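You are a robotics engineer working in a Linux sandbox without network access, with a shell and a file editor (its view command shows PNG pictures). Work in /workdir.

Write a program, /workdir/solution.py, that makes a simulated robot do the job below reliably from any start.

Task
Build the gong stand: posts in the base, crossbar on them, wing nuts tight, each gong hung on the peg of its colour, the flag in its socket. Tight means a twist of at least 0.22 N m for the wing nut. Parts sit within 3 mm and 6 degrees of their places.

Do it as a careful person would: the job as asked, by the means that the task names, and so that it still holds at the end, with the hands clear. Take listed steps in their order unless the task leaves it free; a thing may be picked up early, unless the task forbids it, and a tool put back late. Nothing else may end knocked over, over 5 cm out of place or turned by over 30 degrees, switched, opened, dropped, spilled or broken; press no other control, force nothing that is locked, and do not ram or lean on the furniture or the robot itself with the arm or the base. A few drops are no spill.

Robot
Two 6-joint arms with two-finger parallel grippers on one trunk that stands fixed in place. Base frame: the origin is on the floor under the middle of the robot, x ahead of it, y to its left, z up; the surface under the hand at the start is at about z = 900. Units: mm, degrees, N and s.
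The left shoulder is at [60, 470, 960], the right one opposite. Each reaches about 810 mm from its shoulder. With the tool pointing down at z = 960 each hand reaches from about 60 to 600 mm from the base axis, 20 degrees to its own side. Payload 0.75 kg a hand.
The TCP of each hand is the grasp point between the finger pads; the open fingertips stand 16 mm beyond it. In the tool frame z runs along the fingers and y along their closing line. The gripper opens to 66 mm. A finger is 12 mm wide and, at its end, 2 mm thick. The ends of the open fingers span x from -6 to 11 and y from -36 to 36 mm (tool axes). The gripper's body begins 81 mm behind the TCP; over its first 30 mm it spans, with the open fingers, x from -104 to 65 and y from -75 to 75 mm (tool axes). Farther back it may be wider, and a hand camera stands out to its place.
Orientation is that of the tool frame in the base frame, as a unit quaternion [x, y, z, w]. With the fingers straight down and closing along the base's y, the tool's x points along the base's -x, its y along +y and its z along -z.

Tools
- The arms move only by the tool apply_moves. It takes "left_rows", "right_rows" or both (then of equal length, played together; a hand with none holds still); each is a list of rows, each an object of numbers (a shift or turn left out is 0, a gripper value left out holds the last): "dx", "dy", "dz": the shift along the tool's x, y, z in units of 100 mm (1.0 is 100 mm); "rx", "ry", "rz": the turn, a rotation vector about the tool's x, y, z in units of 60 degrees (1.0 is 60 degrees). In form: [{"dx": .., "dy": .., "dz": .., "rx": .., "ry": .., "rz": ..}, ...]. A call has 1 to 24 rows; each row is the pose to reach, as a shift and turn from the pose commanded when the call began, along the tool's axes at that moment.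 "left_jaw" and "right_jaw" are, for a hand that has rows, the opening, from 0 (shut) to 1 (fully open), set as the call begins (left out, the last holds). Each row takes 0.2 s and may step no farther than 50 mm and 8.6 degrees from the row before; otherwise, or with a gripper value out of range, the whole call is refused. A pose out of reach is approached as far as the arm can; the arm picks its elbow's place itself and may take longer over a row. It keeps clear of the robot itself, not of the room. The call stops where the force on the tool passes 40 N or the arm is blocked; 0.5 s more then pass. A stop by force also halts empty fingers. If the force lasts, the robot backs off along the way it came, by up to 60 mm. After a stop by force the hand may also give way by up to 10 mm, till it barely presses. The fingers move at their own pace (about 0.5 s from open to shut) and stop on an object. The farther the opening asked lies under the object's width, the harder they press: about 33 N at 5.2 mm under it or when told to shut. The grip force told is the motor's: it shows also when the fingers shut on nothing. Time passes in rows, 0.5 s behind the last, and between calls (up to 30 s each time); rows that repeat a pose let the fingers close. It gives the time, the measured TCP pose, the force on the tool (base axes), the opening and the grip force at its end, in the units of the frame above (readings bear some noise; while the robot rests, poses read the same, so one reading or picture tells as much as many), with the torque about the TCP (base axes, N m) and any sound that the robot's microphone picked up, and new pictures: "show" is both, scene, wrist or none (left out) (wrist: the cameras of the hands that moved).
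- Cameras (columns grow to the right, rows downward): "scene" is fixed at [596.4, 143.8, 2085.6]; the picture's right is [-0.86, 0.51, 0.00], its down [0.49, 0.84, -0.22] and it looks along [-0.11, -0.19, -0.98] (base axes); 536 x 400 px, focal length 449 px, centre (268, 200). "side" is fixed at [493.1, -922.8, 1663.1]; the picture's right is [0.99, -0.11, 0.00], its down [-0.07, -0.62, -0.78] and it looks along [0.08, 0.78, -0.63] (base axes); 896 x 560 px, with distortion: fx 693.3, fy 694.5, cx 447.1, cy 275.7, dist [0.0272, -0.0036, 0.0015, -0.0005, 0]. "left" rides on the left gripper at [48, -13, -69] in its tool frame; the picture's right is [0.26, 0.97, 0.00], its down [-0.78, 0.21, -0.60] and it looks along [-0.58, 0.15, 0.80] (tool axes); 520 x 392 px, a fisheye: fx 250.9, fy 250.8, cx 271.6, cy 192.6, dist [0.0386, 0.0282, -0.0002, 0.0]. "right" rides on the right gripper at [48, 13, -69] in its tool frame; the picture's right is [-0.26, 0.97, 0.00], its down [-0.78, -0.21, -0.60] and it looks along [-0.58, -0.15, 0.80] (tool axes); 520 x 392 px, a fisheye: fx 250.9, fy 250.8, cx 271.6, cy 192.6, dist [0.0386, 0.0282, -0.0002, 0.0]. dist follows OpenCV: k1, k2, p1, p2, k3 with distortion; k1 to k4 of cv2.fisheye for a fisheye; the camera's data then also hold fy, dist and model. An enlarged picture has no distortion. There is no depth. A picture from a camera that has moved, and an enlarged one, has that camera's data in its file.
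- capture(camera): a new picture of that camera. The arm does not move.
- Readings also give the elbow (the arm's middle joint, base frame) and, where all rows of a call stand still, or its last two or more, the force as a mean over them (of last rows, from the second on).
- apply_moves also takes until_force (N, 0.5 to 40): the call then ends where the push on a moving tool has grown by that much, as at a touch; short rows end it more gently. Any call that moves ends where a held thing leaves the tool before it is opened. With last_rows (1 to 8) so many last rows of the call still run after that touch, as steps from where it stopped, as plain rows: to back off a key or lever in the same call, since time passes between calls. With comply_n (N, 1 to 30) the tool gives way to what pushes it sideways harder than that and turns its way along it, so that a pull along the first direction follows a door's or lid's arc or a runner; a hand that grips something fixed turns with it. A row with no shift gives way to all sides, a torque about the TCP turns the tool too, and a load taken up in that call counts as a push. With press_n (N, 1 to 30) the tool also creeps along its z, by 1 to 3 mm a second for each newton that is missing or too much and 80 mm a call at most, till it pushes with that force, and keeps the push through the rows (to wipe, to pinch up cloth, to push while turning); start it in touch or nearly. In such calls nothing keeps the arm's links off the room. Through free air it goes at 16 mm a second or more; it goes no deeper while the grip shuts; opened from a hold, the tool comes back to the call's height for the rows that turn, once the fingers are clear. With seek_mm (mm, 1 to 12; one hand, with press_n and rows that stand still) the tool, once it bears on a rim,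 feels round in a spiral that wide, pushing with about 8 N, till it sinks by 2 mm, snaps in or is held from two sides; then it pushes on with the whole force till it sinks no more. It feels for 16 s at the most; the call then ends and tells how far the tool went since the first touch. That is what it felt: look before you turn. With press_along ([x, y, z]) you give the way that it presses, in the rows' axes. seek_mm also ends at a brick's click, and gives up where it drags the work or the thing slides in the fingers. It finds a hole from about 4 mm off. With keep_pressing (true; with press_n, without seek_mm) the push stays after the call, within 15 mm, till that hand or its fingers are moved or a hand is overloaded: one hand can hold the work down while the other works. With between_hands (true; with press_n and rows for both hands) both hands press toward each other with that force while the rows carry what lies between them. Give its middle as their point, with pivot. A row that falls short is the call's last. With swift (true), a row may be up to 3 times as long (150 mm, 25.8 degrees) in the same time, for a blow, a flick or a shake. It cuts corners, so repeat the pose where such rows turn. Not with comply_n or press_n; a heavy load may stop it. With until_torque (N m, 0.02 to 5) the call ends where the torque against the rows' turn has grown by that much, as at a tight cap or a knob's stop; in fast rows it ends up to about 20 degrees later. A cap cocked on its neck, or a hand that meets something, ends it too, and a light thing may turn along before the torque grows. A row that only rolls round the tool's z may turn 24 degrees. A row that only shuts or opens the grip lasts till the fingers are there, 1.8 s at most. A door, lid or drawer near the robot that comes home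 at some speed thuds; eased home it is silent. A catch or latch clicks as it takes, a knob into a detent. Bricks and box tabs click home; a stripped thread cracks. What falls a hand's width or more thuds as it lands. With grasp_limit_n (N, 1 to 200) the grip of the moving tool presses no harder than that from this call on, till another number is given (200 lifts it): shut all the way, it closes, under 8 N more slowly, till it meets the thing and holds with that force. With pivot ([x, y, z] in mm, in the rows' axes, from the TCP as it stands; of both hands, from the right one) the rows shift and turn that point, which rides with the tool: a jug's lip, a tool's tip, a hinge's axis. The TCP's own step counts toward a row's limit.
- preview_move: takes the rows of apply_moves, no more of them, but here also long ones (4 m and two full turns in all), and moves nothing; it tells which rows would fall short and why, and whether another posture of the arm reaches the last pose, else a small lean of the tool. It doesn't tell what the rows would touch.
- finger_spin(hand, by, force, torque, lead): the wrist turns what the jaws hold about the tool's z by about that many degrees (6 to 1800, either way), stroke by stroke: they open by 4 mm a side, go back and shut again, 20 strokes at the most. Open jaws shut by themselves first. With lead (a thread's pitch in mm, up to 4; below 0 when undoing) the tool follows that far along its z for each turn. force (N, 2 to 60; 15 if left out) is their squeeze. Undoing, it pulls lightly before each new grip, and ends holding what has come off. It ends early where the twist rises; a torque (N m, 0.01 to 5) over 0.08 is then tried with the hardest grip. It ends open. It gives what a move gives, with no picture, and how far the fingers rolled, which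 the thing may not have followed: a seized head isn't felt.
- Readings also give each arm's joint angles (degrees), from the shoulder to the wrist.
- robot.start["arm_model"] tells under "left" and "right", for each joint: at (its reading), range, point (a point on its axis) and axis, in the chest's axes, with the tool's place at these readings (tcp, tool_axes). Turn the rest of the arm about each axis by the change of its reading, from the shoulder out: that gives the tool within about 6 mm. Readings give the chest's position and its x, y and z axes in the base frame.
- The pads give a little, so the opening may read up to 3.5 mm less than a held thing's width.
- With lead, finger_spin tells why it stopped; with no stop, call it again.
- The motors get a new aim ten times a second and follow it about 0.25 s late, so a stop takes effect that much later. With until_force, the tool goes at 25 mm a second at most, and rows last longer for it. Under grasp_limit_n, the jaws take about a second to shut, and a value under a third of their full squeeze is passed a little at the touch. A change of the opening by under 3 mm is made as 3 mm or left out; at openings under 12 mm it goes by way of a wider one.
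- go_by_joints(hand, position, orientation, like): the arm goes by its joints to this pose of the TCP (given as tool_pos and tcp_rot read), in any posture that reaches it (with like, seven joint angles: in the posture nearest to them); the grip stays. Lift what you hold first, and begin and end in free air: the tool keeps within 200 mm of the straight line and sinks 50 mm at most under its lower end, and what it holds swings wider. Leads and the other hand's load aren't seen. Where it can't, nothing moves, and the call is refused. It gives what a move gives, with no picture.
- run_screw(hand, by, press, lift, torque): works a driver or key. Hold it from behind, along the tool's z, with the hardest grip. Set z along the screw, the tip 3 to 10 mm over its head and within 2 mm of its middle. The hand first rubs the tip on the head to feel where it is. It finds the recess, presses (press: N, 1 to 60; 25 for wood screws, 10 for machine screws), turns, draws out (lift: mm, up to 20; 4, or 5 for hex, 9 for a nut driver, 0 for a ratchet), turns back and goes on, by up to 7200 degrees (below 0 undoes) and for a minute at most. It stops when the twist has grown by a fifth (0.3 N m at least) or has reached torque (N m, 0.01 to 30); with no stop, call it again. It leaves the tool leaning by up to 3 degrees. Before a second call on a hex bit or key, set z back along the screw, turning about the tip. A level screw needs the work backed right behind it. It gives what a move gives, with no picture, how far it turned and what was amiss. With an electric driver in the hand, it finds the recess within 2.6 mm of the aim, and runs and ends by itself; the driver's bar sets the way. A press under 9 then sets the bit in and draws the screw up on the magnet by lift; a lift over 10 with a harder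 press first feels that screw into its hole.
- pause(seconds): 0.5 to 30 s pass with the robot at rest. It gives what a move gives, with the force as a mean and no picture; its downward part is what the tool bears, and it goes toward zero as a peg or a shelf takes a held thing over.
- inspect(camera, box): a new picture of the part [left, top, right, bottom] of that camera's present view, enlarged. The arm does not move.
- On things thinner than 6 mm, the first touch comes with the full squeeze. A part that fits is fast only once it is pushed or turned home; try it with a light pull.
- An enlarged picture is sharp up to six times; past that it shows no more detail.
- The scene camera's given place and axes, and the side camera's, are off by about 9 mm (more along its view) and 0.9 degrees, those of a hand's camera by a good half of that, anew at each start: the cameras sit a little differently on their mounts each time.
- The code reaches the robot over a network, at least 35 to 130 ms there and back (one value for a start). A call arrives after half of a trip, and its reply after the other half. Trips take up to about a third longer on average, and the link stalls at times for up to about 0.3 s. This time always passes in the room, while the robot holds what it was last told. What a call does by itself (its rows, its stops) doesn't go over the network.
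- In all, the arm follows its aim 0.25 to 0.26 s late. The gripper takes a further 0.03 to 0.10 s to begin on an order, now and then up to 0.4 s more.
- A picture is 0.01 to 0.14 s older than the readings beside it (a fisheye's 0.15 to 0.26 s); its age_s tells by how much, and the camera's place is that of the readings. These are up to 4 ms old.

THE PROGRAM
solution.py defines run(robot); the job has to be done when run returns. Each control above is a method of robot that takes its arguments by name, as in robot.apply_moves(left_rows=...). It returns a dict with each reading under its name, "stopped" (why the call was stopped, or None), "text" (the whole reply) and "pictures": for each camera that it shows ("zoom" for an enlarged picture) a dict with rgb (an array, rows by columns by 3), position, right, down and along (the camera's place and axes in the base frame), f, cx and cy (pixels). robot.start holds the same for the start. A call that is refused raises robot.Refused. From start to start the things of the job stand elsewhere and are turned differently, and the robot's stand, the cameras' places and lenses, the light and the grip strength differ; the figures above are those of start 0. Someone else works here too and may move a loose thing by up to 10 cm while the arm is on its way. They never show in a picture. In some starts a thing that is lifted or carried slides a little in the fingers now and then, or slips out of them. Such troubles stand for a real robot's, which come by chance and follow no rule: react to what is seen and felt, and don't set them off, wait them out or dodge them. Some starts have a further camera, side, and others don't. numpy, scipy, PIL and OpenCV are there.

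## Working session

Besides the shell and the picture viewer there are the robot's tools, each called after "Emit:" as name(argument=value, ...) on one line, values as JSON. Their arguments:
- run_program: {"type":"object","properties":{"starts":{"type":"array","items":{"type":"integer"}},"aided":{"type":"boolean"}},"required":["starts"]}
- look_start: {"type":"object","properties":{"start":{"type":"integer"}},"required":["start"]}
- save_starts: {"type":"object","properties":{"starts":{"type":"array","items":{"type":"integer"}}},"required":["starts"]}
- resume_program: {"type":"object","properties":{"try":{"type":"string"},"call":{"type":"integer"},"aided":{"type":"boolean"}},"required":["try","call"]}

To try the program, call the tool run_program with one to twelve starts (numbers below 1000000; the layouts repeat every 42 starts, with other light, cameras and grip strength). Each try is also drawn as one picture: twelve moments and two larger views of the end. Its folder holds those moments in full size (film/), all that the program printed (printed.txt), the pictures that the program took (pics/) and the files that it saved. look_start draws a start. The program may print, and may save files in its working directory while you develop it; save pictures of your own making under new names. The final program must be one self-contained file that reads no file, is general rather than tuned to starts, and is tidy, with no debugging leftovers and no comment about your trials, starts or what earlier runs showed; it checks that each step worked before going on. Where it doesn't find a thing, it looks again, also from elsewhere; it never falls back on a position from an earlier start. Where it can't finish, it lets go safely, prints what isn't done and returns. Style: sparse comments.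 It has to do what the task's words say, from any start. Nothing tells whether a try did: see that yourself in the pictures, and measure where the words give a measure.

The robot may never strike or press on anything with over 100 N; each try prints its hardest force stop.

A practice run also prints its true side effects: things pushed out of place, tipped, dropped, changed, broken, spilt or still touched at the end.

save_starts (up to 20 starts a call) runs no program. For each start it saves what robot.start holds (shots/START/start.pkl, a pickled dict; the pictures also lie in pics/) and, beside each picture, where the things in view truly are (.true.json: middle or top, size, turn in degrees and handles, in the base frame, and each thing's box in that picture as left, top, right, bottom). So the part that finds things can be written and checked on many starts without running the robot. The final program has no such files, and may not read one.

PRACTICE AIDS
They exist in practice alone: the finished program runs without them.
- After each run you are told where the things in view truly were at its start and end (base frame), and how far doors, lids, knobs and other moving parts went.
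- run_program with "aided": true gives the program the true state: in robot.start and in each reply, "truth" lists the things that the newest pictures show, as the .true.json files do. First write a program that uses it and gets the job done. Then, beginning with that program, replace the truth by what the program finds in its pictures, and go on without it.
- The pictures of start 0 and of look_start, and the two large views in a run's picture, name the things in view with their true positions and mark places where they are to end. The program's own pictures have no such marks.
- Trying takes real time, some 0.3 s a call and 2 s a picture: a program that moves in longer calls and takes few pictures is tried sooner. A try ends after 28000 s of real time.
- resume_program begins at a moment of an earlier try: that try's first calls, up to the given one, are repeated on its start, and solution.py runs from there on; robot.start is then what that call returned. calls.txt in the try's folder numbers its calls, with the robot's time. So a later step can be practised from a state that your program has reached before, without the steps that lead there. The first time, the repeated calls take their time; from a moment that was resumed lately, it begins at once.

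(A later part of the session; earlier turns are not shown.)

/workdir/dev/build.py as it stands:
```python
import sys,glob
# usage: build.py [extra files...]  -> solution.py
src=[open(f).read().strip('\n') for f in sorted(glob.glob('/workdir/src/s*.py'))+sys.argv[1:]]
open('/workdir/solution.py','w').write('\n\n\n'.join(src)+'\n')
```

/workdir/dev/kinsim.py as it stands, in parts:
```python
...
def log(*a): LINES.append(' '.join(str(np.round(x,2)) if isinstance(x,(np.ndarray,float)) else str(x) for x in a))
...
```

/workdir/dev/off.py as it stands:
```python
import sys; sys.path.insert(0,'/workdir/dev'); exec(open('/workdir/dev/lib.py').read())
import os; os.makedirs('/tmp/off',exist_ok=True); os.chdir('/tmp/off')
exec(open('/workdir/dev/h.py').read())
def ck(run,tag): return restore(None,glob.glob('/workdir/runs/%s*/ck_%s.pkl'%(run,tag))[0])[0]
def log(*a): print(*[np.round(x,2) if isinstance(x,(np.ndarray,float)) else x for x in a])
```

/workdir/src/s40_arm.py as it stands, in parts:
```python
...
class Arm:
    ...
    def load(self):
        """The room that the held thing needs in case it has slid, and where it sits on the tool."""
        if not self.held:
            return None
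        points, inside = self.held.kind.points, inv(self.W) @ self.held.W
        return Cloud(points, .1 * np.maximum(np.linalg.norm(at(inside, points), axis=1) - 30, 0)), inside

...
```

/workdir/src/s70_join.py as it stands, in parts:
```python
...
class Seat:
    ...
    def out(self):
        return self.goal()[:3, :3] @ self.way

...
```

```bash
cd /workdir; for s in 36 78 120 162 204 246; do echo == $s; awk '/STEP 4/{f=1} f' runs/050_start$s/log.txt | grep -v "  fit\|seat \|CHECK" | cut -c1-190 | head -22; done
```

```text
== 36
[336 573/706] STEP 4 a wing nut on its stud
[336 573/710] plan 4.2s wing nut
[336 573/716] plan 6.0s wing nut
[336 573/722] plan 5.1s wing nut
[336 573/725] plan 3.5s wing nut
[336 573/725] TROUBLE Lost the wing nut is not where it was thought to be bring<fetch<start_nut<attempt 
[336 573/725] STEP 4 a wing nut on its stud
[354 603/757] spots scene wing nut [ 632. -432.  908.] [[632.0, -432.0, 912.0], [543.0, -332.0, 911.0], [507.0, -102.0, 911.0], [513.0, -6.0, 911.0]]
[360 621/776] HUNT 0.59 6s [ 632. -432.  912.] [ 630. -431.  908.] [ 0.  1. -0.]
[362 629/782] second_look 5.4s  wing nut True [ 631. -431.  907.]
[362 629/782] locate 37.6s  wing nut  None [ 631. -430.  908.]
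[362 629/782] refind 56.4s  wing nut None [ 631. -430.  908.]
[362 629/785] plan 3.1s wing nut
[362 629/788] plan 3.5s wing nut
[376 662/814] closed right wing nut 11.9 23.0
[389 696/901] shed 79.3s right None
[389 696/901] TROUBLE Lost the wing nut is not where it was thought to be bring<fetch<start_nut<attempt 
[389 696/901] STEP 4 a wing nut on its stud
[406 706/920] spots scene wing nut [ 494. -334.  929.] [[497.0, -329.0, 911.0], [544.0, -320.0, 911.0], [548.0, -291.0, 911.0], [508.0, -101.0, 911.0]]
[411 720/935] HUNT 0.62 6s [ 497. -329.  911.] [ 497. -331.  908.] [-0.2  1.  -0. ]
[413 730/943] second_look 7.3s  wing nut True [ 498. -331.  908.]
[413 730/943] locate 34.5s  wing nut  None [ 498. -331.  908.]
== 78
[352 597/713] STEP 4 a wing nut on its stud
[352 597/720] plan 7.2s wing nut ('right', 54.5, array([-0.2, -1. , -0.1]), array([ 7., 12., 14.])) ('right', 51.9, array([-0.2, -1. , -0.1]), array([ 7., 12., 14.]))
[362 617/737] closed right wing nut 11.8 29.0
[367 619/747] TROUBLE Slipped the wing nut slipped from the right hand check_held<pick<bring<fetch<start_nut<attempt 
[367 619/747] STEP 4 a wing nut on its stud
[372 632/774] shed 27.4s right None
[387 646/792] spots scene wing nut [ 495. -333.  919.] [[500.0, -326.0, 911.0], [544.0, -323.0, 911.0], [528.0, -82.0, 919.0], [579.0, -270.0, 934.0]]
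[392 661/809] HUNT 0.63 7s [ 500. -326.  911.] [ 500. -327.  908.] [-0.3 -1.  -0. ]
[395 674/818] second_look 8.6s  wing nut True [ 500. -327.  908.]
[395 674/818] locate 35.5s  wing nut  None [ 500. -327.  909.]
[395 674/818] refind 43.6s  wing nut None [ 500. -327.  909.]
[395 674/822] plan 4.2s wing nut ('right', 18.9, array([-0.2, -1. ,  0. ]), array([ 2., 10., 13.])) ('right', 14.7, array([-0.2, -1. ,  0. ]), array([ 2., 10., 13.]))
[402 688/834] closed right wing nut 34.0 35
[404 690/841] plan 4.2s wing nut ('right', 0.0, array([-0.2, -1. ,  0. ]), array([ 2., 10., 14.])) ('right', 2.7, array([-0.2, -1. ,  0. ]), array([ 2., 10., 14.]))
== 120
[311 535/648] STEP 4 a wing nut on its stud
[311 535/651] plan 3.3s wing nut ('right', 32.3, array([-0.2, -0.9,  0.3]), array([ 2., 11., 10.])) ('right', 35.8, array([-0.2, -0.9,  0.3]), array([ 2., 11., 10.]))
[326 565/675] closed right wing nut 34.6 35
[328 567/682] plan 3.5s wing nut ('right', 0.0, array([-0.2, -0.9,  0.3]), array([ 2., 11., 11.])) ('right', 7.5, array([-0.2, -0.9,  0.3]), array([ 2., 11., 11.]))
== 162
[369 640/752] STEP 4 a wing nut on its stud
[369 640/758] plan 5.4s wing nut ('right', 54.6, array([-0.2, -1. , -0.1]), array([ 7., 12., 14.])) ('right', 51.9, array([-0.2, -1. , -0.1]), array([ 7., 12., 14.]))
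[379 662/776] closed right wing nut 11.9 29.0
[384 664/788] TROUBLE Slipped the wing nut slipped from the right hand check_held<pick<bring<fetch<start_nut<attempt 
[384 664/788] STEP 4 a wing nut on its stud
[389 678/815] shed 27.5s right None
[407 694/839] spots scene wing nut [ 496. -332.  921.] [[503.0, -326.0, 912.0], [549.0, -283.0, 912.0], [530.0, -53.0, 920.0], [575.0, -318.0, 934.0]]
[412 711/856] HUNT 0.58 6s [ 503. -326.  912.] [ 502. -324.  910.] [-0.3 -1.  -0. ]
[414 721/864] second_look 7.7s  wing nut True [ 502. -324.  910.]
[414 721/864] locate 38.2s  wing nut  None [ 503. -324.  909.]
[414 721/864] refind 48.6s  wing nut None [ 503. -324.  909.]
[414 721/868] plan 4.0s wing nut ('right', 18.4, array([-0.2, -1. ,  0. ]), array([ 2., 10., 13.])) ('right', 14.7, array([-0.2, -1. ,  0. ]), array([ 2., 10., 13.]))
[422 737/880] closed right wing nut 34.2 35
[424 739/888] plan 3.9s wing nut ('right', 0.0, array([-0.2, -1. ,  0. ]), array([ 2., 10., 14.])) ('right', 2.6, array([-0.2, -1. ,  0. ]), array([ 2., 10., 14.]))
== 204
[324 615/733] STEP 4 a wing nut on its stud
[324 615/741] plan 7.8s wing nut ('right', 54.8, array([-0.2, -1. , -0.1]), array([ 7., 12., 14.])) ('right', 51.8, array([-0.2, -1. , -0.1]), array([ 7., 12., 14.]))
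[337 638/761] closed right wing nut 11.8 29.0
[342 640/771] TROUBLE Slipped the wing nut slipped from the right hand check_held<pick<bring<fetch<start_nut<attempt 
[342 640/771] STEP 4 a wing nut on its stud
[347 654/799] shed 28.4s right None
[363 668/820] spots scene wing nut [ 508. -312.  922.] [[514.0, -300.0, 910.0], [552.0, -259.0, 910.0], [641.0, -156.0, 911.0], [542.0, -348.0, 910.0]]
[368 685/838] HUNT 0.61 8s [ 514. -300.  910.] [ 514. -302.  908.] [ 0.3 -1.  -0. ]
[370 696/846] second_look 7.7s  wing nut True [ 514. -301.  909.]
[370 696/846] locate 37.8s  wing nut  None [ 514. -301.  909.]
[370 696/846] refind 46.4s  wing nut None [ 514. -301.  909.]
[370 696/850] plan 4.0s wing nut ('right', 18.0, array([ 0.2, -1. ,  0. ]), array([-2., 10., 13.])) ('right', 14.6, array([ 0.2, -1. ,  0. ]), array([-2., 10., 13.]))
[382 715/865] closed right wing nut 34.2 35
[384 717/871] plan 3.0s wing nut ('right', 0.0, array([ 0.2, -1. ,  0. ]), array([-2., 11., 14.])) ('right', 2.8, array([ 0.2, -1. ,  0. ]), array([-2., 11., 14.]))
== 246
[345 628/754] STEP 4 a wing nut on its stud
[345 628/759] plan 4.6s wing nut ('right', 54.8, array([-0.2, -1. , -0.1]), array([ 7., 12., 14.])) ('right', 51.6, array([-0.2, -1. , -0.1]), array([ 7., 12., 14.]))
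[356 651/777] closed right wing nut 11.8 29.0
[361 653/788] TROUBLE Slipped the wing nut slipped from the right hand check_held<pick<bring<fetch<start_nut<attempt 
[361 653/788] STEP 4 a wing nut on its stud
[366 667/815] shed 26.9s right None
[383 684/839] spots scene wing nut [ 476. -325.  921.] [[494.0, -320.0, 912.0], [540.0, -326.0, 912.0], [570.0, -311.0, 934.0], [575.0, -262.0, 934.0]]
[388 699/854] HUNT 0.56 6s [ 494. -320.  912.] [ 490. -317.  908.] [-0.3 -1.  -0. ]
[391 711/863] second_look 8.8s  wing nut True [ 491. -317.  908.]
[391 711/863] locate 38.0s  wing nut  None [ 490. -317.  908.]
[391 711/863] refind 48.7s  wing nut None [ 490. -317.  908.]
[391 711/867] plan 3.7s wing nut ('right', 19.0, array([-0.2, -1. ,  0. ]), array([ 2., 10., 13.])) ('right', 14.7, array([-0.2, -1. ,  0. ]), array([ 2., 10., 13.]))
[398 725/879] closed right wing nut 34.4 35
[400 728/887] plan 4.3s wing nut ('right', 0.0, array([-0.2, -1. ,  0. ]), array([ 2., 10., 14.])) ('right', 2.7, array([-0.2, -1. ,  0. ]), array([ 2., 10., 14.]))
```

```bash
cd /workdir; cat src/s00_geom.py | head -40; cat src/s70_join.py src/s75_nuts.py
```

```text
"""Builds the gong stand with two soft arms, guided by edge models fitted to the pictures."""
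import collections
import contextlib
import copy
import functools
import itertools
import operator

import cv2
import numpy as np
from scipy.optimize import linear_sum_assignment
from scipy.sparse.csgraph import dijkstra
from scipy.spatial import ConvexHull
from scipy.spatial.transform import Rotation

X, Y, Z = np.eye(3)
RNG = np.random.default_rng(0)
COST = operator.itemgetter(0)


class Trouble(Exception):
    pass


class NoWay(Trouble):
    pass


class Lost(Trouble):
    def __init__(self, thing):
        super().__init__("the %s is not where it was thought to be" % thing.name)
        self.thing = thing


class Slipped(Trouble):
    def __init__(self, arm):
        super().__init__("the %s slipped from the %s hand" % (arm.held.name, arm.name))
        self.arm = arm


# ---------------------------------------------------------------- putting a held thing into its seat

def headroom(thing):
    return 15 + thing.kind.size / 15


class Seat:
    """The place of a held thing. It goes in against the way out, and at the entry each tip meets its target's rim."""

    def __init__(self, hold, goal, out, entry, tips, parent, sinks=0.0, within=4.0):
        self.arm, self.thing, self.world = hold.arm, hold.arm.held, hold.arm.world
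        self.goal, self.way, self.entry = goal, goal()[:3, :3].T @ out, entry
        self.targets, self.tips = list(tips), np.array(list(tips.values()), float)
        self.eyes, self.posture, self.tried = [], hold.q, []
        self.thing.place = Place(parent, inv(parent.W) @ shifted(goal(), -sinks * Z), self.tips, within)

    @property
    def out(self):
        return self.goal()[:3, :3] @ self.way

    @property
    def mouths(self):
        return at(self.goal(), self.tips) + self.entry * self.out

    def tool(self, height, aside=0.0):
        return shifted(self.goal(), height * self.out + aside) @ inv(self.thing.W) @ self.arm.W

    def misses(self):
        return at(self.thing.W, self.tips) - at(self.goal(), self.tips)

    def height(self):
        return (self.misses() @ self.out).max()

    def doubts(self):
        return [self.world.beliefs.doubt(self.thing, target, mouth, self.out)
                for target, mouth in zip(self.targets, self.mouths)]

    def watch(self):
        """Brings the other hand's camera to a side from which it adds the most."""
        arm, helper = self.arm, self.world.other(self.arm)
        mouth = min(self.mouths, key=lambda p: norm(p - helper.stand[:3, 3]))
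        blind = max(self.doubts(), key=COST)[1] if self.tried else unit(arm.camera.W[:3, 3] - mouth)
        later = [self.tool(self.entry), self.tool(0), backed(self.tool(0), 50)]
        keep_off = [b for W in later for b in arm.boxes(arm.nearest(W, arm.q), arm.width + PLAY)]
        keep_off += placed_boxes(self.thing.kind.boxes, self.goal())

        def cost_of(ways, _):
            stale = sum(np.maximum(ways @ way - .9, 0) for way in self.tried)
            return 8 * (ways @ blind) ** 2 + 12 * (ways @ self.out - .3) ** 2 + 40 * stale

        self.eyes = [arm.name] + ["scene"] * (len(self.tips) > 1)
        try:
            go(helper, vantage(helper, mouth + box_points(*3 * [(-12, 0, 12)]), (150, 340), cost_of, keep_off))
            self.eyes.append(helper.name)
            self.tried.append(unit(helper.camera.W[:3, 3] - mouth))
        except NoWay:
            park(helper)
            self.eyes = [arm.name, "scene"]

    def look(self, size=24):
        world = self.world
        for target, mouth, tip in zip(self.targets, self.mouths, self.tips):
            points = np.r_[mouth + box_points(*3 * [(-size, size)]), [at(self.thing.W, tip)]]
            things = [world.bar] * (world.bar.mounted and target in world.posts) + [target, self.thing]
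            seen = [world.look(eye, things, points, 3)[-2:] for eye in self.eyes]
            for thing, verdicts in zip((target, self.thing), zip(*seen)):
                if False in verdicts and True not in verdicts and not world.sight(thing, self.eyes):
                    raise Slipped(self.arm) if thing is self.arm.held else Lost(thing)

    def hover(self, height, within=.5, aside=0.0):
        low = self.entry + 2 - (self.misses() @ self.out).min()
        if height > self.entry and low > 4:
            self.arm.line(shifted(self.arm.W, (low + 2) * self.out), 6, touching=True)
        W = self.tool(height, aside)
        self.arm.line(W, 8)
        self.arm.settle(W, within, at(inv(self.arm.W) @ self.thing.W, self.tips.mean(0)), self.out)

    def feel_round(self, height, radius):
        side = frame(self.out, (1, 1, 1))[:, 0]
        ring = [self.tool(height, radius * rot(self.out, a) @ side) for a in range(0, 361, 45)]
        self.arm.play(self.arm.path_through(ring + 2 * [self.tool(height)]), touching=True)

    def touched(self):
        self.world.jostle()
        self.thing.loosen((.3, .05, .3, .5, 1, .5), self.arm.W @ pose((4.5, 0, 10)))
        self.look()

    def enter(self, depth=9):
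        """Lines up at the rim by sight and goes in; where it bears on the rim, it feels round."""
        arm = self.arm
        go(arm, arm.nearest(self.tool(self.entry + headroom(self.thing)), self.posture))
        check_held(arm)
        self.watch()
        self.look()
        self.hover(self.entry + 6, 1.5)
        self.look()
        for attempt in range(6):
            if attempt == 3 or attempt < 2 and max(self.doubts(), key=COST)[0] > 1.1:
                self.hover(self.entry + 6, 1.5)
                self.watch()
                self.look()
            self.hover(self.entry + 2.5)
            arm.line(self.tool(self.entry - depth), 5, touching=True)
            if attempt:
                self.feel_round(self.entry - depth, 1 + attempt * .7)
            self.touched()
            if self.height() < self.entry - 3.5:
                return
        self.hover(self.entry + headroom(self.thing), 3)
        raise Trouble("the %s doesn't go in" % self.thing.name)

    def push_home(self):
        for attempt in range(3):
            for height in (0, -3, -7, -12):
                if self.height() > .6 or not height:
                    self.arm.line(self.tool(height), 6, touching=True)
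            if attempt:
                self.feel_round(-8, 2 * attempt)
            self.touched()
            if self.height() < 2:
                self.arm.ease()
                return
        self.arm.line(self.tool(self.entry + 15), 6, touching=True)
        raise Trouble("the %s sticks" % self.thing.name)

    def probe(self):
        """Makes sure by feel that the seat bears the thing."""
        self.arm.line(self.tool(-7), 5, touching=True)
        if self.height() < -3.5:
            self.arm.line(self.tool(self.entry + 20), 6, touching=True)
            self.world.base.loosen((5, 5, 0, 0, 0, 1))
            self.arm.tool.loosen((3, 3, 3, .5, .5, .5))
            raise Lost(self.targets[0])
        self.arm.ease()

    def release(self, sigmas):
        """Lets go, and checks that the thing stays in its place."""
        thing = self.thing
        let_go(self.arm)
        thing.attach(thing.place.parent)
        self.world.jostle()
        thing.loosen(sigmas, thing.W @ pose(self.tips.mean(0)))
        self.look(45)
        thing.mounted = thing.in_place()
        if not thing.mounted:
            raise Lost(thing)


def fetch(world, thing, target, places, out, entry, tip=(0, 0, 0), suits=lambda W: 0, **how):
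    """Takes a thing to one of its places on the target; gives the seat."""
    goals, lift = [target.W @ place for place in places], 35 * (out if thing.parent is target else Z)
    hold = bring(world, thing, goals, (entry + headroom(thing)) * out, lift, suits)
    place = next(place for place, goal in zip(places, goals) if goal is hold.W)
    return Seat(hold, lambda: target.W @ place, out, entry, {target: tip}, target, **how)


def set_post(world, post, x):
    seat = fetch(world, post, world.base, turned((x, 0, 8), 90), Z, 26)
    seat.enter()
    seat.push_home()
    seat.release((.5, .5, 1, 1, 1, 1))


def lay_bar(world):
    def goal():
        a, b = (at(post.W, SHOULDER * Z) for post in world.posts)
        across = np.cross(Z, b - a)
        return pose((a + b) / 2, frame(np.cross(b - a, across), across))

    hold = bring(world, world.bar, [goal()], (26 + headroom(world.bar)) * Z, 30 * Z)
    seat = Seat(hold, goal, Z, 26, {post: (x, 0, 0) for post, x in zip(world.posts, (-SPAN, SPAN))}, world.base)
    seat.enter()
    seat.push_home()
    seat.release((.5, .5, 1, 1, 1, 1))


def start_nut(world, nut, post):
    seat = fetch(world, nut, post, turned(132 * Z, 15), Z, 6, sinks=3, within=5.5)
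    seat.enter(8)
    seat.probe()
    seat.release((.3, .3, 1, 1, 1, 3))


def hang_gong(world, colour):
    bar, gong, hole = world.bar, world.gongs[colour], GONG_WIDTH[colour] + 16
    places = turned((world.pegs[colour], -25, 7 - hole), 180)
    seat = fetch(world, gong, bar, places, -bar.W[:3, 1], 12, hole * Z, sinks=3.2)
    seat.enter(12)
    seat.hover(0, .7, -3.2 * Z)
    seat.release((.5, 1, .5, 3, 3, 5))


def set_flag(world):
    bar = world.bar
    seat = fetch(world, world.flag, bar, turned(14 * Z, 30), Z, 13.5,
                 suits=lambda W: 60 * (angle(W[:3, 0], bar.W[:3, 0]) > 10))
    seat.enter()
    seat.push_home()
    seat.release((.5, .5, 1, 2, 2, 3))
# ---------------------------------------------------------------- tightening the wing nuts

SEATED = SHOULDER + 14
BOSS = 17
FORK = BOSS + 2
TIGHT = .415


def fork_pose(arm, centre, yaw, tilt):
    """The fingertips on both sides of a point, with the tool leaning toward the shoulder."""
    outward = unit((centre - arm.stand[:3, 3]) * (1, 1, 0))
    R = rot(np.cross(outward, Z), tilt) @ frame(-Z, rot(Z, yaw) @ X)
    return pose(centre - R @ (4, 0, 16), R)


def least_tilt(arm, centre):
    tilts = np.arange(0, 46, 3)
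    poses = np.array([fork_pose(arm, centre, 0, tilt) @ pose((4, 0, 0)) for tilt in tilts])
    spare = arm.chain.solve(inv(arm.foot.W) @ poses)[1]
    return float(np.interp(12, spare, tilts))


def draw_near(arm, post):
    """Slides one end of the stand toward the arm, till the hand can stand nearly upright over its nut."""
    stud = at(post.W, (SEATED + 12) * Z)
    move = min(((effort + 10 * max(least_tilt(arm, at(move, stud)) - 11, 0), move)
                for effort, move in stand_moves(arm.world, post, 30)), key=COST)[1]
    if norm(at(move, stud) - stud) >= 8 and not drag_stand(arm, post, move):
        raise Trouble("no grip to draw the stand near")


def turn_fork(arm, fork, span):
    """One stroke; gives how far it went, and whether it ended because the nut bears."""
    start, back = arm.W, 0.0
    for _ in range(8):
        path = arm.path_through([fork(a) for a in np.linspace(back, span, int((span - back) / 7) + 3)[1:]])
        stopped = arm.play(path, touching=True, until_torque=.15)
        back = (yaw_of(start[:3, 1]) - yaw_of(arm.W[:3, 1]) + 5) % 360 - 5 if stopped else span
        if stopped:
            back += 4
            arm.line(fork(back), touching=True)
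        if arm.wrench[5] > .14 or back > span - 5 or norm(arm.wrench[:3]) > 14:
            break
    return back, arm.wrench[5] > .14


def pull_tight(arm, start, centre):
    """Pinches the boss as well and turns on about the stud in small steps; gives the turn and the twist that it met."""
    arm.settle(start, 1.5, tries=4)
    arm.ease()
    arm.set_jaw(0)
    turn = 0
    with contextlib.suppress(NoWay):
        while arm.wrench[5] < TIGHT and turn < 54 and arm.q[5] < arm.chain.high[5] - 7 and abs(arm.width - BOSS) < 5:
            arm.line(twist(np.r_[0, 0, 0, 0, 0, -turn - 3], centre) @ start, touching=True)
            turn += 3
    return turn, arm.wrench[5]


def tighten(world, nut, post):
    """Runs a nut down by its wings, the fingers standing beside its boss like a fork, till the twist is reached."""
    arm = min(world.arms, key=lambda arm: norm(post.centre - arm.stand[:3, 3]))
    for _ in range(2):
        if least_tilt(arm, at(post.W, (SEATED + 12) * Z)) > 14:
            draw_near(arm, post)

    def fork(back, up=0.0):
        centre = at(nut.W, 7 * Z) + up * Z
        return fork_pose(arm, centre, yaw - back, least_tilt(arm, centre + 5 * Z))

    def first_posture(up):
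        centre, wings = at(nut.W, 7 * Z) + up * Z, yaw_of(nut.W[:3, 0])
        options = [(q, a) for a in (wings + 80, wings + 260)
                   for q in arm.solve(fork_pose(arm, centre, a, least_tilt(arm, centre + 5 * Z)))[0]
                   if abs(q[3]) < 90 and q[5] > arm.chain.low[5] + 6]
        return min(options, key=lambda option: option[0][5])

    def see(anew=False):
        near = at(nut.W, box_points((-25, 25), (-25, 25), (-40, 25)))
        if False in world.look(arm.name, [post, world.bar], near, 3):
            world.base.loosen((2, 2, 0, 0, 0, 3), nut.W)
            if not world.sight(world.base, ("scene",)):
                raise Lost(world.base)
            world.look(arm.name, [post, world.bar], near, 3)
        if anew:
            world.spin(nut, arm.name)
        if not world.sight(nut, (arm.name,)):
            raise Lost(nut)

    arm.set_jaw(50)
    q, yaw = first_posture(35)
    go(arm, q)
    see(anew=True)
    for stroke in range(20):
        q, yaw = first_posture(6)
        arm.play(joint_path(arm.q, q, 4 + int(np.abs(q - arm.q).max() / 22)), swift=True)
        see()
        if stroke == 2:
            world.threaded.add(nut)
        arm.line(fork(0))
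        arm.settle(fork(0), 1.2, tries=4)
        arm.set_jaw(FORK)
        back, bears = turn_fork(arm, fork, arm.chain.high[5] - 12 - arm.q[5])
        more, torque = pull_tight(arm, fork(back - 6, -2), nut.W[:3, 3]) if bears else (0, 0)
        back += max(more - 6, 0)
        turn = max(back + (yaw_of(nut.W[:3, 0]) + 45 - yaw + 90) % 180 - 90, 0)
        arm.line(shifted(arm.W, 2 * Z), touching=True, jaw=42)
        nut.T = nut.T @ pose((0, 0, -turn / 360), rot(Z, -turn))
        nut.loosen((.3, .3, .2, .7, .7, 12))
        world.jostle()
        arm.line(fork(back - 10, 35 if torque > TIGHT else 6), jaw=50)
        if torque > TIGHT:
            see()
            if at(inv(world.bar.W), nut.W[:3, 3])[2] > SEATED - SHOULDER + 2.5:
                nut.loosen((0, 0, 2, 0, 0, 0))
                raise Lost(nut)
            world.tight.add(nut)
            return
    raise Trouble("a wing nut doesn't come tight")
```

```bash
cd /workdir; cat src/s40_arm.py
```

```text
# ---------------------------------------------------------------- moving an arm

OPEN = 66
STRAIGHT = 9
BERTH = 15
SWEEP = np.array([1, 1, .8, .4, .4, .3])
# Degrees that each joint gives way: per metre of lever to elbow, wrist and tool, per litre of load, and by friction
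SAG = np.array([(0, 1, 0, 0, 0, 0), (0, 1.1, 1.1, 0, 0, 0), (0, .8, .85, 2.1, 1.5, 0)])
LOAD_SAG = np.array([0, 7.5, 8, 24, 13, 0])
FRICTION = np.array([(.25, .14, .19, .1, .07, .18), (0, .45, .28, .15, .3, 0)])


def eased(count):
    t = np.arange(1, count + 1) / count
    return t * t * (3 - 2 * t)


def joint_path(a, b, count):
    return a + eased(count)[:, None] * (b - a)


def legs(a, b):
    """The stretches of the way between two postures; the wrist passes through its straight in one of its own."""
    corners, bend = [a, b], np.sign(b[4]) * np.eye(6)[4]
    if abs(a[4]) < STRAIGHT:
        corners.insert(1, a + bend * (14 - a @ bend))
    elif a[4] * b[4] < 0:
        middle = a + (b - a) * a[4] / (a[4] - b[4])
        corners[1:1] = middle - 14 * bend, middle + 14 * bend
    return list(zip(corners, corners[1:]))


def cheapest_way(tolls, free, tests=250):
    """The toll and the nodes from the first to the second; only the edges of the cheapest way so far are tested."""
    passed = set()
    for _ in range(tests):
        total, towards = dijkstra(tolls, indices=1, return_predecessors=True)
        if np.isinf(total[0]):
            break
        way = [0]
        while way[-1] != 1:
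            way.append(towards[way[-1]])
        edges = sorted((edge for edge in zip(way, way[1:]) if edge not in passed), key=min)
        if not edges:
            return total[0], way
        if free(*edges[0]):
            passed.add(edges[0])
        else:
            tolls[edges[0]] = tolls[edges[0][::-1]] = np.inf
    return np.inf, []


class Arm:
    def __init__(self, world, name):
        start, beliefs = world.robot.start, world.beliefs
        self.world, self.name, self.side = world, name, 1 if name == "left" else -1
        self.chain = Chain(start["arm_model"][name])
        chest = pose(start["chest position"], Rotation.from_matrix(np.transpose(start["chest axes"])).as_matrix())
        self.stand = chest @ pose(self.chain.shoulder)
        self.foot = Frame(beliefs, self.stand, (6, 6, 3, .6, .6, .6))
        self.joints = Joints(beliefs, self.chain, self.foot)
        self.tool = Frame(beliefs, np.eye(4), 6 * [.1], self.joints)
        mount = inv(tool_reading(start, name)) @ View(start["pictures"][name]).told
        self.camera = Frame(beliefs, mount, (5, 5, 6, .4, .4, .4), self.tool)
        self.take_readings(start)
        self.aim, self.way, self.bias = self.q, np.zeros(6), np.zeros(6)
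        self.held = self.grip = None

    @property
    def q(self):
        return self.joints.read

    @property
    def W(self):
        return self.tool.W

    def take_readings(self, reply):
        chain, name = self.chain, self.name
        angles = np.array(reply[name + "_joint angles"])[chain.USED] * chain.sign + chain.zero
        q = chain.nearest(inv(self.stand) @ tool_reading(reply, name), angles)
        change = np.abs(q - self.q).sum()
        keep = np.exp(-change / 150)
        self.tool.T = twist(keep * untwist(self.tool.T, 0 * Z), 0 * Z)
        self.tool.fade(keep)
        self.joints.read = q
        self.joints.nudge(0)
        self.tool.loosen(np.sqrt(1.003 + .04 * min(change, 3) - keep ** 2) * np.array([.4, .4, .4, .15, .15, .15]))
        self.reply, self.width = reply, reply[name + "_width"]
        self.wrench = np.r_[reply[name + "_wrist_force"], reply[name + "_wrist_torque"]]

    def solve(self, W):
        """Joint readings in both wrist postures for true tool poses, and how well the arm is placed there."""
        both, spare = self.chain.solve(inv(self.foot.W) @ W @ inv(self.tool.T))
        both = both - self.joints.offset
        room = np.minimum(both - self.chain.low, self.chain.high - both).min(-1)
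        return both, np.minimum.reduce(np.broadcast_arrays(
            room - 4, np.abs(both[..., 4]) - 14, spare[..., None] - 7, self.fold_gap(both)))

    def nearest(self, W, like):
        offset = self.joints.offset
        return self.chain.nearest(inv(self.foot.W) @ W @ inv(self.tool.T), like + offset) - offset

    def fold_gap(self, q):
        """The gap between the hand's outer parts and its own forearm."""
        back = -(turns(2, -q[..., 5]) @ turns(1, -q[..., 4]))[..., 2]
        parts = np.array([(-85, 0, 85), (0, 62, 110), (0, -62, 110)])
        along = np.maximum(back @ parts.T, 0)
        return (np.sqrt((parts ** 2).sum(1) - along ** 2) - (62, 50, 50)).min(-1)

    def poses(self, q):
        """True poses of the tool and of the forearm."""
        elbow, _, axes, T = self.chain.links(q + self.joints.offset)
        forearm = T.copy()
        forearm[..., :3, :3], forearm[..., :3, 3] = axes, elbow
        return self.foot.W @ T @ self.tool.T, self.foot.W @ forearm

    def boxes(self, q=None, width=None):
        """The room that the other arm has to leave to this one."""
        tool, forearm = self.poses(self.q if q is None else q)
        boxes = placed_boxes(hand_boxes(self.width if width is None else width), tool) + placed_boxes(FOREARM, forearm)
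        return [(T, half + BERTH) for T, half in boxes]

    def load(self):
        """The room that the held thing needs in case it has slid, and where it sits on the tool."""
        if not self.held:
            return None
        points, inside = self.held.kind.points, inv(self.W) @ self.held.W
        return Cloud(points, .1 * np.maximum(np.linalg.norm(at(inside, points), axis=1) - 30, 0)), inside

    def gaps(self, q, boxes, width, load=None):
        tool, forearm = self.poses(q)
        gaps = np.minimum(hand_cloud(round(width)).gaps(tool, boxes), FOREARM_CLOUD.gaps(forearm, boxes))
        return gaps if load is None else np.minimum(gaps, load[0].gaps(tool @ load[1], boxes))

    def lag(self, q, way):
        """How far the aim has to lie from the joints, against their sag and friction."""
        (axes, points), (elbow, wrist, _, T) = self.chain.axes(q), self.chain.links(q)
        levers = np.array([(np.cross(p - points, -Z) * axes).sum(1) / 1000 for p in (elbow, wrist, T[:3, 3])])
        sag = (levers * SAG).sum(0) + levers[2] * LOAD_SAG * (self.held.kind.volume if self.held else 0)
        return way * (FRICTION[0] + FRICTION[1] * np.abs(sag)) - sag + self.bias

    def send(self, aims, jaw=None, **how):
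        """Plays rows to these joint aims; tells why it stopped, if it did."""
        if jaw is not None:
            how[self.name + "_jaw"] = float(np.clip(jaw / OPEN, 0, 1))
        todo, stride = list(aims), 3 if how.get("swift") else 1
        while todo:
            rows, origin, last = [], inv(self.chain.tool(self.aim)), np.eye(4)
            while todo and len(rows) < 24:
                T = origin @ self.chain.tool(todo[0])
                step = inv(last) @ T
                if norm(step[:3, 3]) > 48 * stride or norm(rotvec(step[:3, :3])) > 8.3 * stride:
                    todo.insert(0, (self.aim + todo[0]) / 2)
                    continue
                values = np.r_[T[:3, 3] / 100, rotvec(T[:3, :3]) / 60]
                rows.append(dict(zip(("dx", "dy", "dz", "rx", "ry", "rz"), values.tolist())))
                self.aim, last = todo.pop(0), T
            stopped = self.review(self.world.act("apply_moves", **{self.name + "_rows": rows}, **how))
            if stopped:
                return stopped
        return None

    def review(self, reply):
        """After a move that ended early, the aim is where the arm is; gives the reason."""
        stopped = reply["stopped"] or np.abs(self.aim - self.q).max() > 9 and "it fell short"
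        if stopped:
            self.bias = np.zeros(6)
            self.aim = self.q + self.lag(self.q, 0)
        for arm in self.world.arms:
            if arm.held and arm.width < max(arm.grip.width - 4, arm.grip.width / 3):
                raise Slipped(arm)
        return stopped

    def play(self, path, touching=False, **how):
        """Follows joint readings, one a row. In free air it learns from what it misses by."""
        aims, last = [], self.q
        for q in path:
            self.way, last = np.clip(self.way + (q - last) / .15, -1, 1), q
            aims.append(q + self.lag(q, self.way))
        stopped = self.send(aims, **how)
        miss = path[-1] - self.q
        if not touching and not stopped:
            unloaded = norm(self.wrench[:3]) < 7
            if np.abs(miss).max() < 2.5:
                wanted = self.bias + .5 * miss
                self.bias = np.clip(wanted, -1.2, 1.2)
                self.aim = self.aim - unloaded * (wanted - self.bias)
            elif unloaded:
                self.aim = self.q + self.lag(self.q, self.way)
        return stopped

    def path_through(self, poses, like=None):
        path = [self.q if like is None else like]
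        for W in poses:
            path.append(self.nearest(W, path[-1]))
        path = np.array(path)
        if ((path[1:] < self.chain.low + 1).any() or (path[1:] > self.chain.high - 1).any()
                or path[1:, 2].min() < 9 or np.abs(np.diff(path, axis=0)).max() > 30):
            raise NoWay("the way is out of the %s arm's reach" % self.name)
        return path[1:]

    def line(self, W, step=12.0, start=None, **how):
        start = self.W if start is None else start
        d = untwist(W @ inv(start), start[:3, 3])
        count = int(max(norm(d[:3]) / step, 2.5 * norm(d[3:]) / step)) + 2
        return self.play(self.path_through([between(start, W, t) for t in eased(count)]), **how)

    def settle(self, W, within=.6, point=(0, 0, 0), loose=None, tries=8):
        """Corrects till a point of the tool is where the pose puts it; along the loose way less is asked."""
        for _ in range(tries):
            miss = at(W, point) - at(self.W, point)
            if loose is not None:
                miss -= .7 * loose * (miss @ loose)
            if norm(miss) < within and norm(rotvec(W[:3, :3] @ self.W[:3, :3].T)) < .8:
                return True
            self.line(W)
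        return False

    def ease(self):
        """Stops pressing, without backing off."""
        self.way = np.zeros(6)
        self.play([self.q] * 2, touching=True)

    def set_jaw(self, opening, **how):
        self.send([self.aim] * 4, opening, **how)

    def by_ways(self, ends, spread, count=130):
        """Postures near the two ends of a way and between them."""
        tools, vias = self.poses(ends)[0], []
        for k in range(count):
            share = RNG.choice([0, .5, 1, RNG.random()])
            via = ends[0] + share * (ends[1] - ends[0])
            if k % 2:
                W = backed(between(*tools, share), RNG.uniform(0, 90) * RNG.integers(2))
                via = self.nearest(shifted(W, spread * RNG.uniform((-30, -30, 0), (30, 30, 90))), via)
            else:
                via += spread * RNG.random() * 2 * (RNG.normal(size=6) * (10, 7, 9, 12, 12, 12) - (0, 10, 4, 0, 0, 0))
            vias.append(via)
        return vias

    def short_cuts(self, way, spread, count=160):
        """The corners of a way, and postures beside and below it."""
        shares = RNG.uniform(0, len(way) - 1, count)
        vias = np.transpose([np.interp(shares, range(len(way)), joint) for joint in way.T])
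        floor, tools = self.poses(way)[0][:, 2, 3].min(), self.poses(vias)[0]
        tools[:, :3, :3] = self.poses(vias + spread * RNG.normal(size=(count, 6)) * (0, 0, 0, 15, 15, 20))[0][:, :3, :3]
        tools[:, :3, 3] += spread * RNG.uniform((-60, -60, -110), (60, 60, 10), (count, 3))
        tools[:, 2, 3] = np.maximum(tools[:, 2, 3], floor)
        return [*way[1:-1], *map(self.nearest, tools, vias)]

    def tolls(self, postures):
        """What the way between each two postures costs; a load should stay low and well over the bench."""
        a, b = postures[:, None], postures[None]
        tolls = np.abs(a - b) @ SWEEP + 12
        if self.held:
            q = a + (b - a) * np.linspace(.1, .9, 5)[:, None, None, None]
            spots = self.poses(q)[0][..., :3, :] @ np.r_[at(inv(self.W), self.held.centre), 1]
            length = np.linalg.norm(np.diff(spots, axis=0), axis=-1).sum(0)
            tolls += self.world.peril(self.held, spots).mean(0) * (4 * tolls + 8 * length)
        return tolls

    def route(self, goal):
        """Joint postures to pass through: the cheapest free way over by-ways that spread ever wider."""
        ends, load = np.array([self.q, goal]), self.load()
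        groups = self.world.obstacles(self)
        tight = [self.gaps(ends, boxes, self.width, load) for boxes in groups]

        def free(a, b, widen, room=12):
            path = np.vstack([np.linspace(p, q, int(np.abs(q - p) @ SWEEP / 1.8) + 3)[1:] for p, q in legs(a, b)])
            more = widen * np.abs(path[:, None] - ends) @ (6, 6, 5, 2, 2, 1) - 1.5
            return (self.poses(path)[0][:, 0, 3].min() > min(170, self.W[0, 3] - 5) and self.fold_gap(path).min() > -4
                    and all((self.gaps(path[k::4], boxes, self.width, load)
                             > np.minimum(gaps + more[k::4], room).min(1)).all()
                            for k in (1, 3, 0, 2) for boxes, gaps in zip(groups, tight)))

        def search(vias, widen, room=12):
            vias = np.clip(vias, np.maximum(self.chain.low + 5, (-120, -60, 20, -180, -180, -180)), self.chain.high - 5)
            usable = (np.abs(vias[:, 4]) > 15) & (self.gaps(vias, sum(groups, []), self.width, load) > room - 2)
            postures = np.r_[ends, vias[usable][:70]]
            total, nodes = cheapest_way(self.tolls(postures), lambda i, k: free(*postures[[i, k]], widen, room))
            return total, postures[nodes]

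        if self.gaps(goal, groups[1], self.width)[0] < -2 - BERTH:
            raise NoWay("the other arm is in the %s arm's way" % self.name)
        if not load and free(*ends, .12):
            return [goal]
        for spread, widen in ((1, .12), (1.5, .08), (2, .05), (2, .03), (3, .02)):
            best = search(self.by_ways(ends, spread), widen)
            if np.isfinite(best[0]):
                for spread in (1, 1, .7, .5) if load else ():
                    best = min(best, search(self.short_cuts(best[1], spread), widen, 18), key=COST)
                return list(best[1][1:])
        raise NoWay("no free way for the %s arm" % self.name)

    def travel(self, goal):
        """Rows can't tell the wrist's two postures apart, so the arm changes between them by its joints."""
        def follow():
            stopped = path and self.play(path)
            if stopped:
                raise NoWay("the %s arm was held up: %s" % (self.name, stopped))
            path.clear()

        corners, path = [self.q] + self.route(goal), []
        for a, b in itertools.chain(*map(legs, corners, corners[1:])):
            if a[4] * np.sign(b[4]) < STRAIGHT:
                follow()
                self.go_by_joints(b)
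            else:
                size = np.abs(b - a)
                rows = max(size[:3].sum() * 1.3, size[3:].sum() * .9) / (5 if self.held else 7)
                path += list(joint_path(a, b, int(rows) + 3))
        follow()

    def go_by_joints(self, q):
        aim = q + self.lag(q, 0)
        T = self.stand @ self.chain.tool(aim)
        reply = self.world.act("go_by_joints", hand=self.name, position=T[:3, 3].tolist(),
                               orientation=Rotation.from_matrix(T[:3, :3]).as_quat().tolist(),
                               like=np.insert((aim - self.chain.zero) * self.chain.sign, 2, 0).tolist())
        self.aim = aim
        stopped = self.review(reply)
        if stopped:
            raise NoWay("the %s arm was held up: %s" % (self.name, stopped))
```

```bash
cd /workdir; ls runs/047_start30 | grep -v "^f0\|^h0\|^top" | head -12; grep -n "STEP 13\|STEP 14\|flag" runs/046_start149/log.txt | grep -v "  fit" | cut -c1-220 | tail -12; python3 - <<'E'
import json,glob
f=sorted(glob.glob('/workdir/shots/0/pics/*scene*.true.json'))
print(f)
d=json.load(open(f[0])); d=d if isinstance(d,list) else d.get('things',d)
for t in d:
    if 'flag' in t['name'] or 'cross' in t['name']: print(t)
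E
```

```text
calls.txt
film
film.png
pics
printed.txt
solution.py
110:[68 159/223] ('base', [504.0, 20.0]) ('crossbar', [378.0, 4.0]) ('flag', [510.0, -294.0]) ('gong holder', [502.0, 280.0]) ('post holder', [505.0, -229.0]) ('post', [500.0, -180.0]) ('post', [505.0, -229.0]) ('wing nu
639:[836 1442/1731] STEP 13 the flag in its socket
640:[836 1442/1734] plan 3.6s flag ('right', 3.9, array([ 0.5,  0.5, -0.7]), array([-8., -8., 37.])) ('right', 66.5, array([ 0.5,  0.5, -0.7]), array([-8., -8., 37.]))
643:[845 1462/1748] closed right flag 10.6 12
645:[847 1464/1753] plan 2.2s flag ('right', 0.0, array([ 0.5,  0.5, -0.7]), array([-8., -8., 36.])) ('right', 65.8, array([ 0.5,  0.5, -0.7]), array([-8., -8., 36.]))
['/workdir/shots/0/pics/000_scene.true.json']
{'name': 'crossbar', 'centre': [347.0, -89.0, 914.0], 'size': [300.0, 44.0, 28.0], 'yaw': -81.0, 'tilt': 0, 'foot_top_z': [900.0, 928.0], 'box': [265, 137, 341, 224]}
{'name': 'wind flag', 'centre': [469.0, -441.0, 942.0], 'size': [42.0, 12.0, 75.0], 'yaw': -71.0, 'tilt': 2, 'foot_top_z': [904.0, 980.0], 'box': [196, 82, 210, 99]}
```

```bash
cd /workdir; python3 - <<'E'
import glob,re
tot=0; out=[]
for f in sorted(glob.glob('runs/0[34]?_start*/log.txt')):
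    L=[l for l in open(f) if ' plan ' in l and ' flag ' in l and 'array' in l]
    if not L: continue
    tot+=1
    c=re.findall(r"\('(\w+)', ([\d.]+),",L[-1])
    if float(c[-1][1])>50: out.append((f.split('/')[1],len(L),c[-1]))
print(tot,out)
E
sed -n 1,60p dev/kinsim.py | cut -c1-220
```

```text
97 [('031_start23', 2, ('right', '64.0')), ('031_start24', 4, ('right', '64.2')), ('032_start23', 2, ('right', '65.7')), ('033_start44', 2, ('right', '64.1')), ('033_start46', 2, ('right', '71.2')), ('034_start58', 2, ('right', '66.8')), ('037_start65', 2, ('right', '65.6')), ('039_start86', 2, ('right', '64.1')), ('039_start88', 2, ('right', '66.1')), ('041_start107', 2, ('right', '65.8')), ('043_start128', 2, ('right', '64.5')), ('043_start130', 2, ('right', '66.1')), ('043_start135', 2, ('right', '66.1')), ('045_start142', 2, ('right', '65.6')), ('046_start149', 2, ('right', '65.8'))]
# kinematic stand-in for the robot: tests planning and routing only
exec(open('/workdir/dev/off.py').read())
import numpy as np
EXPECT={}; STROKES=collections.Counter(); ROWS=[0]; NR=np.random.default_rng(1)
def _send(self,aims,jaw=None,**how):
    ROWS[0]+=len(aims)+2.5
    if jaw is not None: self.width=max(jaw,EXPECT.pop('w',0)) if jaw==0 else jaw
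    self.aim=aims[-1]; self.joints.read=self.aim+(NR.normal(size=6)*.05 if jaw is None else 0); self.joints.nudge(0); self.wrench=np.zeros(6)
Arm.send=_send
Arm.lag=lambda s,q,w:np.zeros(6)
Arm.go_by_joints=lambda s,q:s.send([q])
_obs=World.observe; NOTE[0]=False
World.look=lambda s,c,things,*a,**k:[True]*len(things)
World.picture=lambda *a,**k:None
World.observe=lambda *a,**k:True
_co=close_on
def close_on(arm,thing,grip): EXPECT['w']=grip.width-.7; _co(arm,thing,grip)
_to=take_over
def take_over(arm,thing):
    _to(arm,thing); P=arm.W@pose((4.5,0,10)); d=NR.normal(size=6)*(.6,0,.6,.5,1.2,.5)
    thing.T=inv(arm.W)@P@twist(d,0*Z)@inv(P)@thing.W
def turn_fork(arm,fork,span):
    arm.play(arm.path_through([fork(a) for a in np.linspace(0,span,30)[1:]]),touching=True)
    STROKES[arm.name]+=1
    if STROKES[arm.name]%3==0:
        n=min(arm.world.nuts,key=lambda n:norm(n.centre-arm.W[:3,3])); n.T[2,3]=126.5; return span-40,True
    return span,False
pull_tight=lambda arm,s,c:(10,.5)
_rel=Seat.release
def release(s,*a):
    s.thing.T=inv(s.arm.W)@shifted(s.goal(),-Z*3.2*('gong' in s.thing.name)); _rel(s,*a)
Seat.probe=lambda s:None
Seat.doubts=lambda s:[(0,X)]
Seat.release=release
def world_of(s):
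    class Rb: start=start(s)
    w=World(Rb); T=truth(s); w.robot=None
    from_truth(w,T); w.pegs=dict(zip(COLOURS,PEGS))
    for t in w.things: t.fade(0); t.loosen(6*[.01])
    v=w.whole['scene']
    for t in 2*[w.base,w.bar,w.gong_holder,w.post_holder]:
        t.loosen((.5,.5,.1,.1,.1,.5)); _obs(w,v,'scene',t,least=.35)
    v.T=w.cameras['scene'].W
    World.picture=lambda *a,**k:v
    global top_view
    def tv(world,camera):
        (x0,x1),(y0,y1)=AREA; x,y=np.meshgrid(np.arange(x0,x1),np.arange(y1,y0,-1)); uv=v.pixels(np.dstack([x,y,np.full(x.shape,900.)])); eye=v.T[:3,3]
        return View(dict(rgb=np.clip(v.sample(uv),1,255)*v.inside(uv,0)[...,None],f=eye[2]-900,position=eye,cx=eye[0]-x0+.5,cy=y1-eye[1]+.5,right=X,down=-Y,along=-Z))
    top_view=tv; sv=Survey(w); w.rim=sv.outline()
    own=[t for t in w.things]
    w.clutter=[b for b in sv.clutter() if b[0][0,3]>w.base.centre[0]+30 and min(t.kind.cloud.gaps(t.W,[b])[0] for t in own)>8]
    World.picture=lambda *a,**k:None
    clear_view(w)
    return w
LINES=[]
def log(*a): LINES.append(' '.join(str(np.round(x,2)) if isinstance(x,(np.ndarray,float)) else str(x) for x in a))
def job(w,tag,k0=0):
    if not hasattr(w,'first') or w.first is None: w.first=None; w.rim=np.r_[w.rim,[(1,0,-w.base.centre[0]-35)]]
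    b0=w.base.W.copy(); out=[]; t0=time.time(); ROWS[0]=0; STROKES.clear()
    global TRIES; TRIES=3; ORDER.clear(); LINES.clear(); failed=False
```

View /workdir/start0/pics/000_side.png

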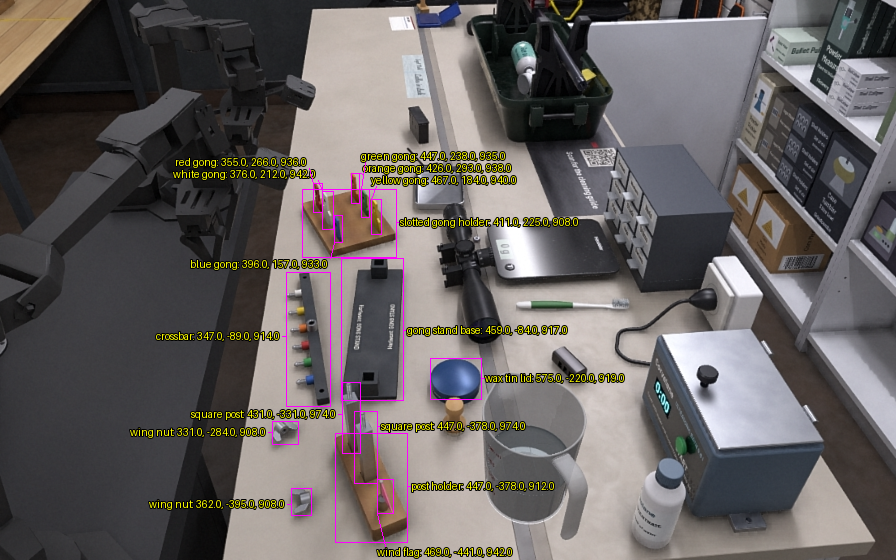

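```bash
cd /workdir/dev; export OMP_NUM_THREADS=1 OPENBLAS_NUM_THREADS=1 PYTHONPATH=.:$PYTHONPATH; python3 build.py; python3 lint.py | head -3; cp ../solution.py ../final_051.py; grep -c "open(\|pickle\|truth" ../solution.py
```

```text
unused []
undefined set()
lines 3019 long []
0
```

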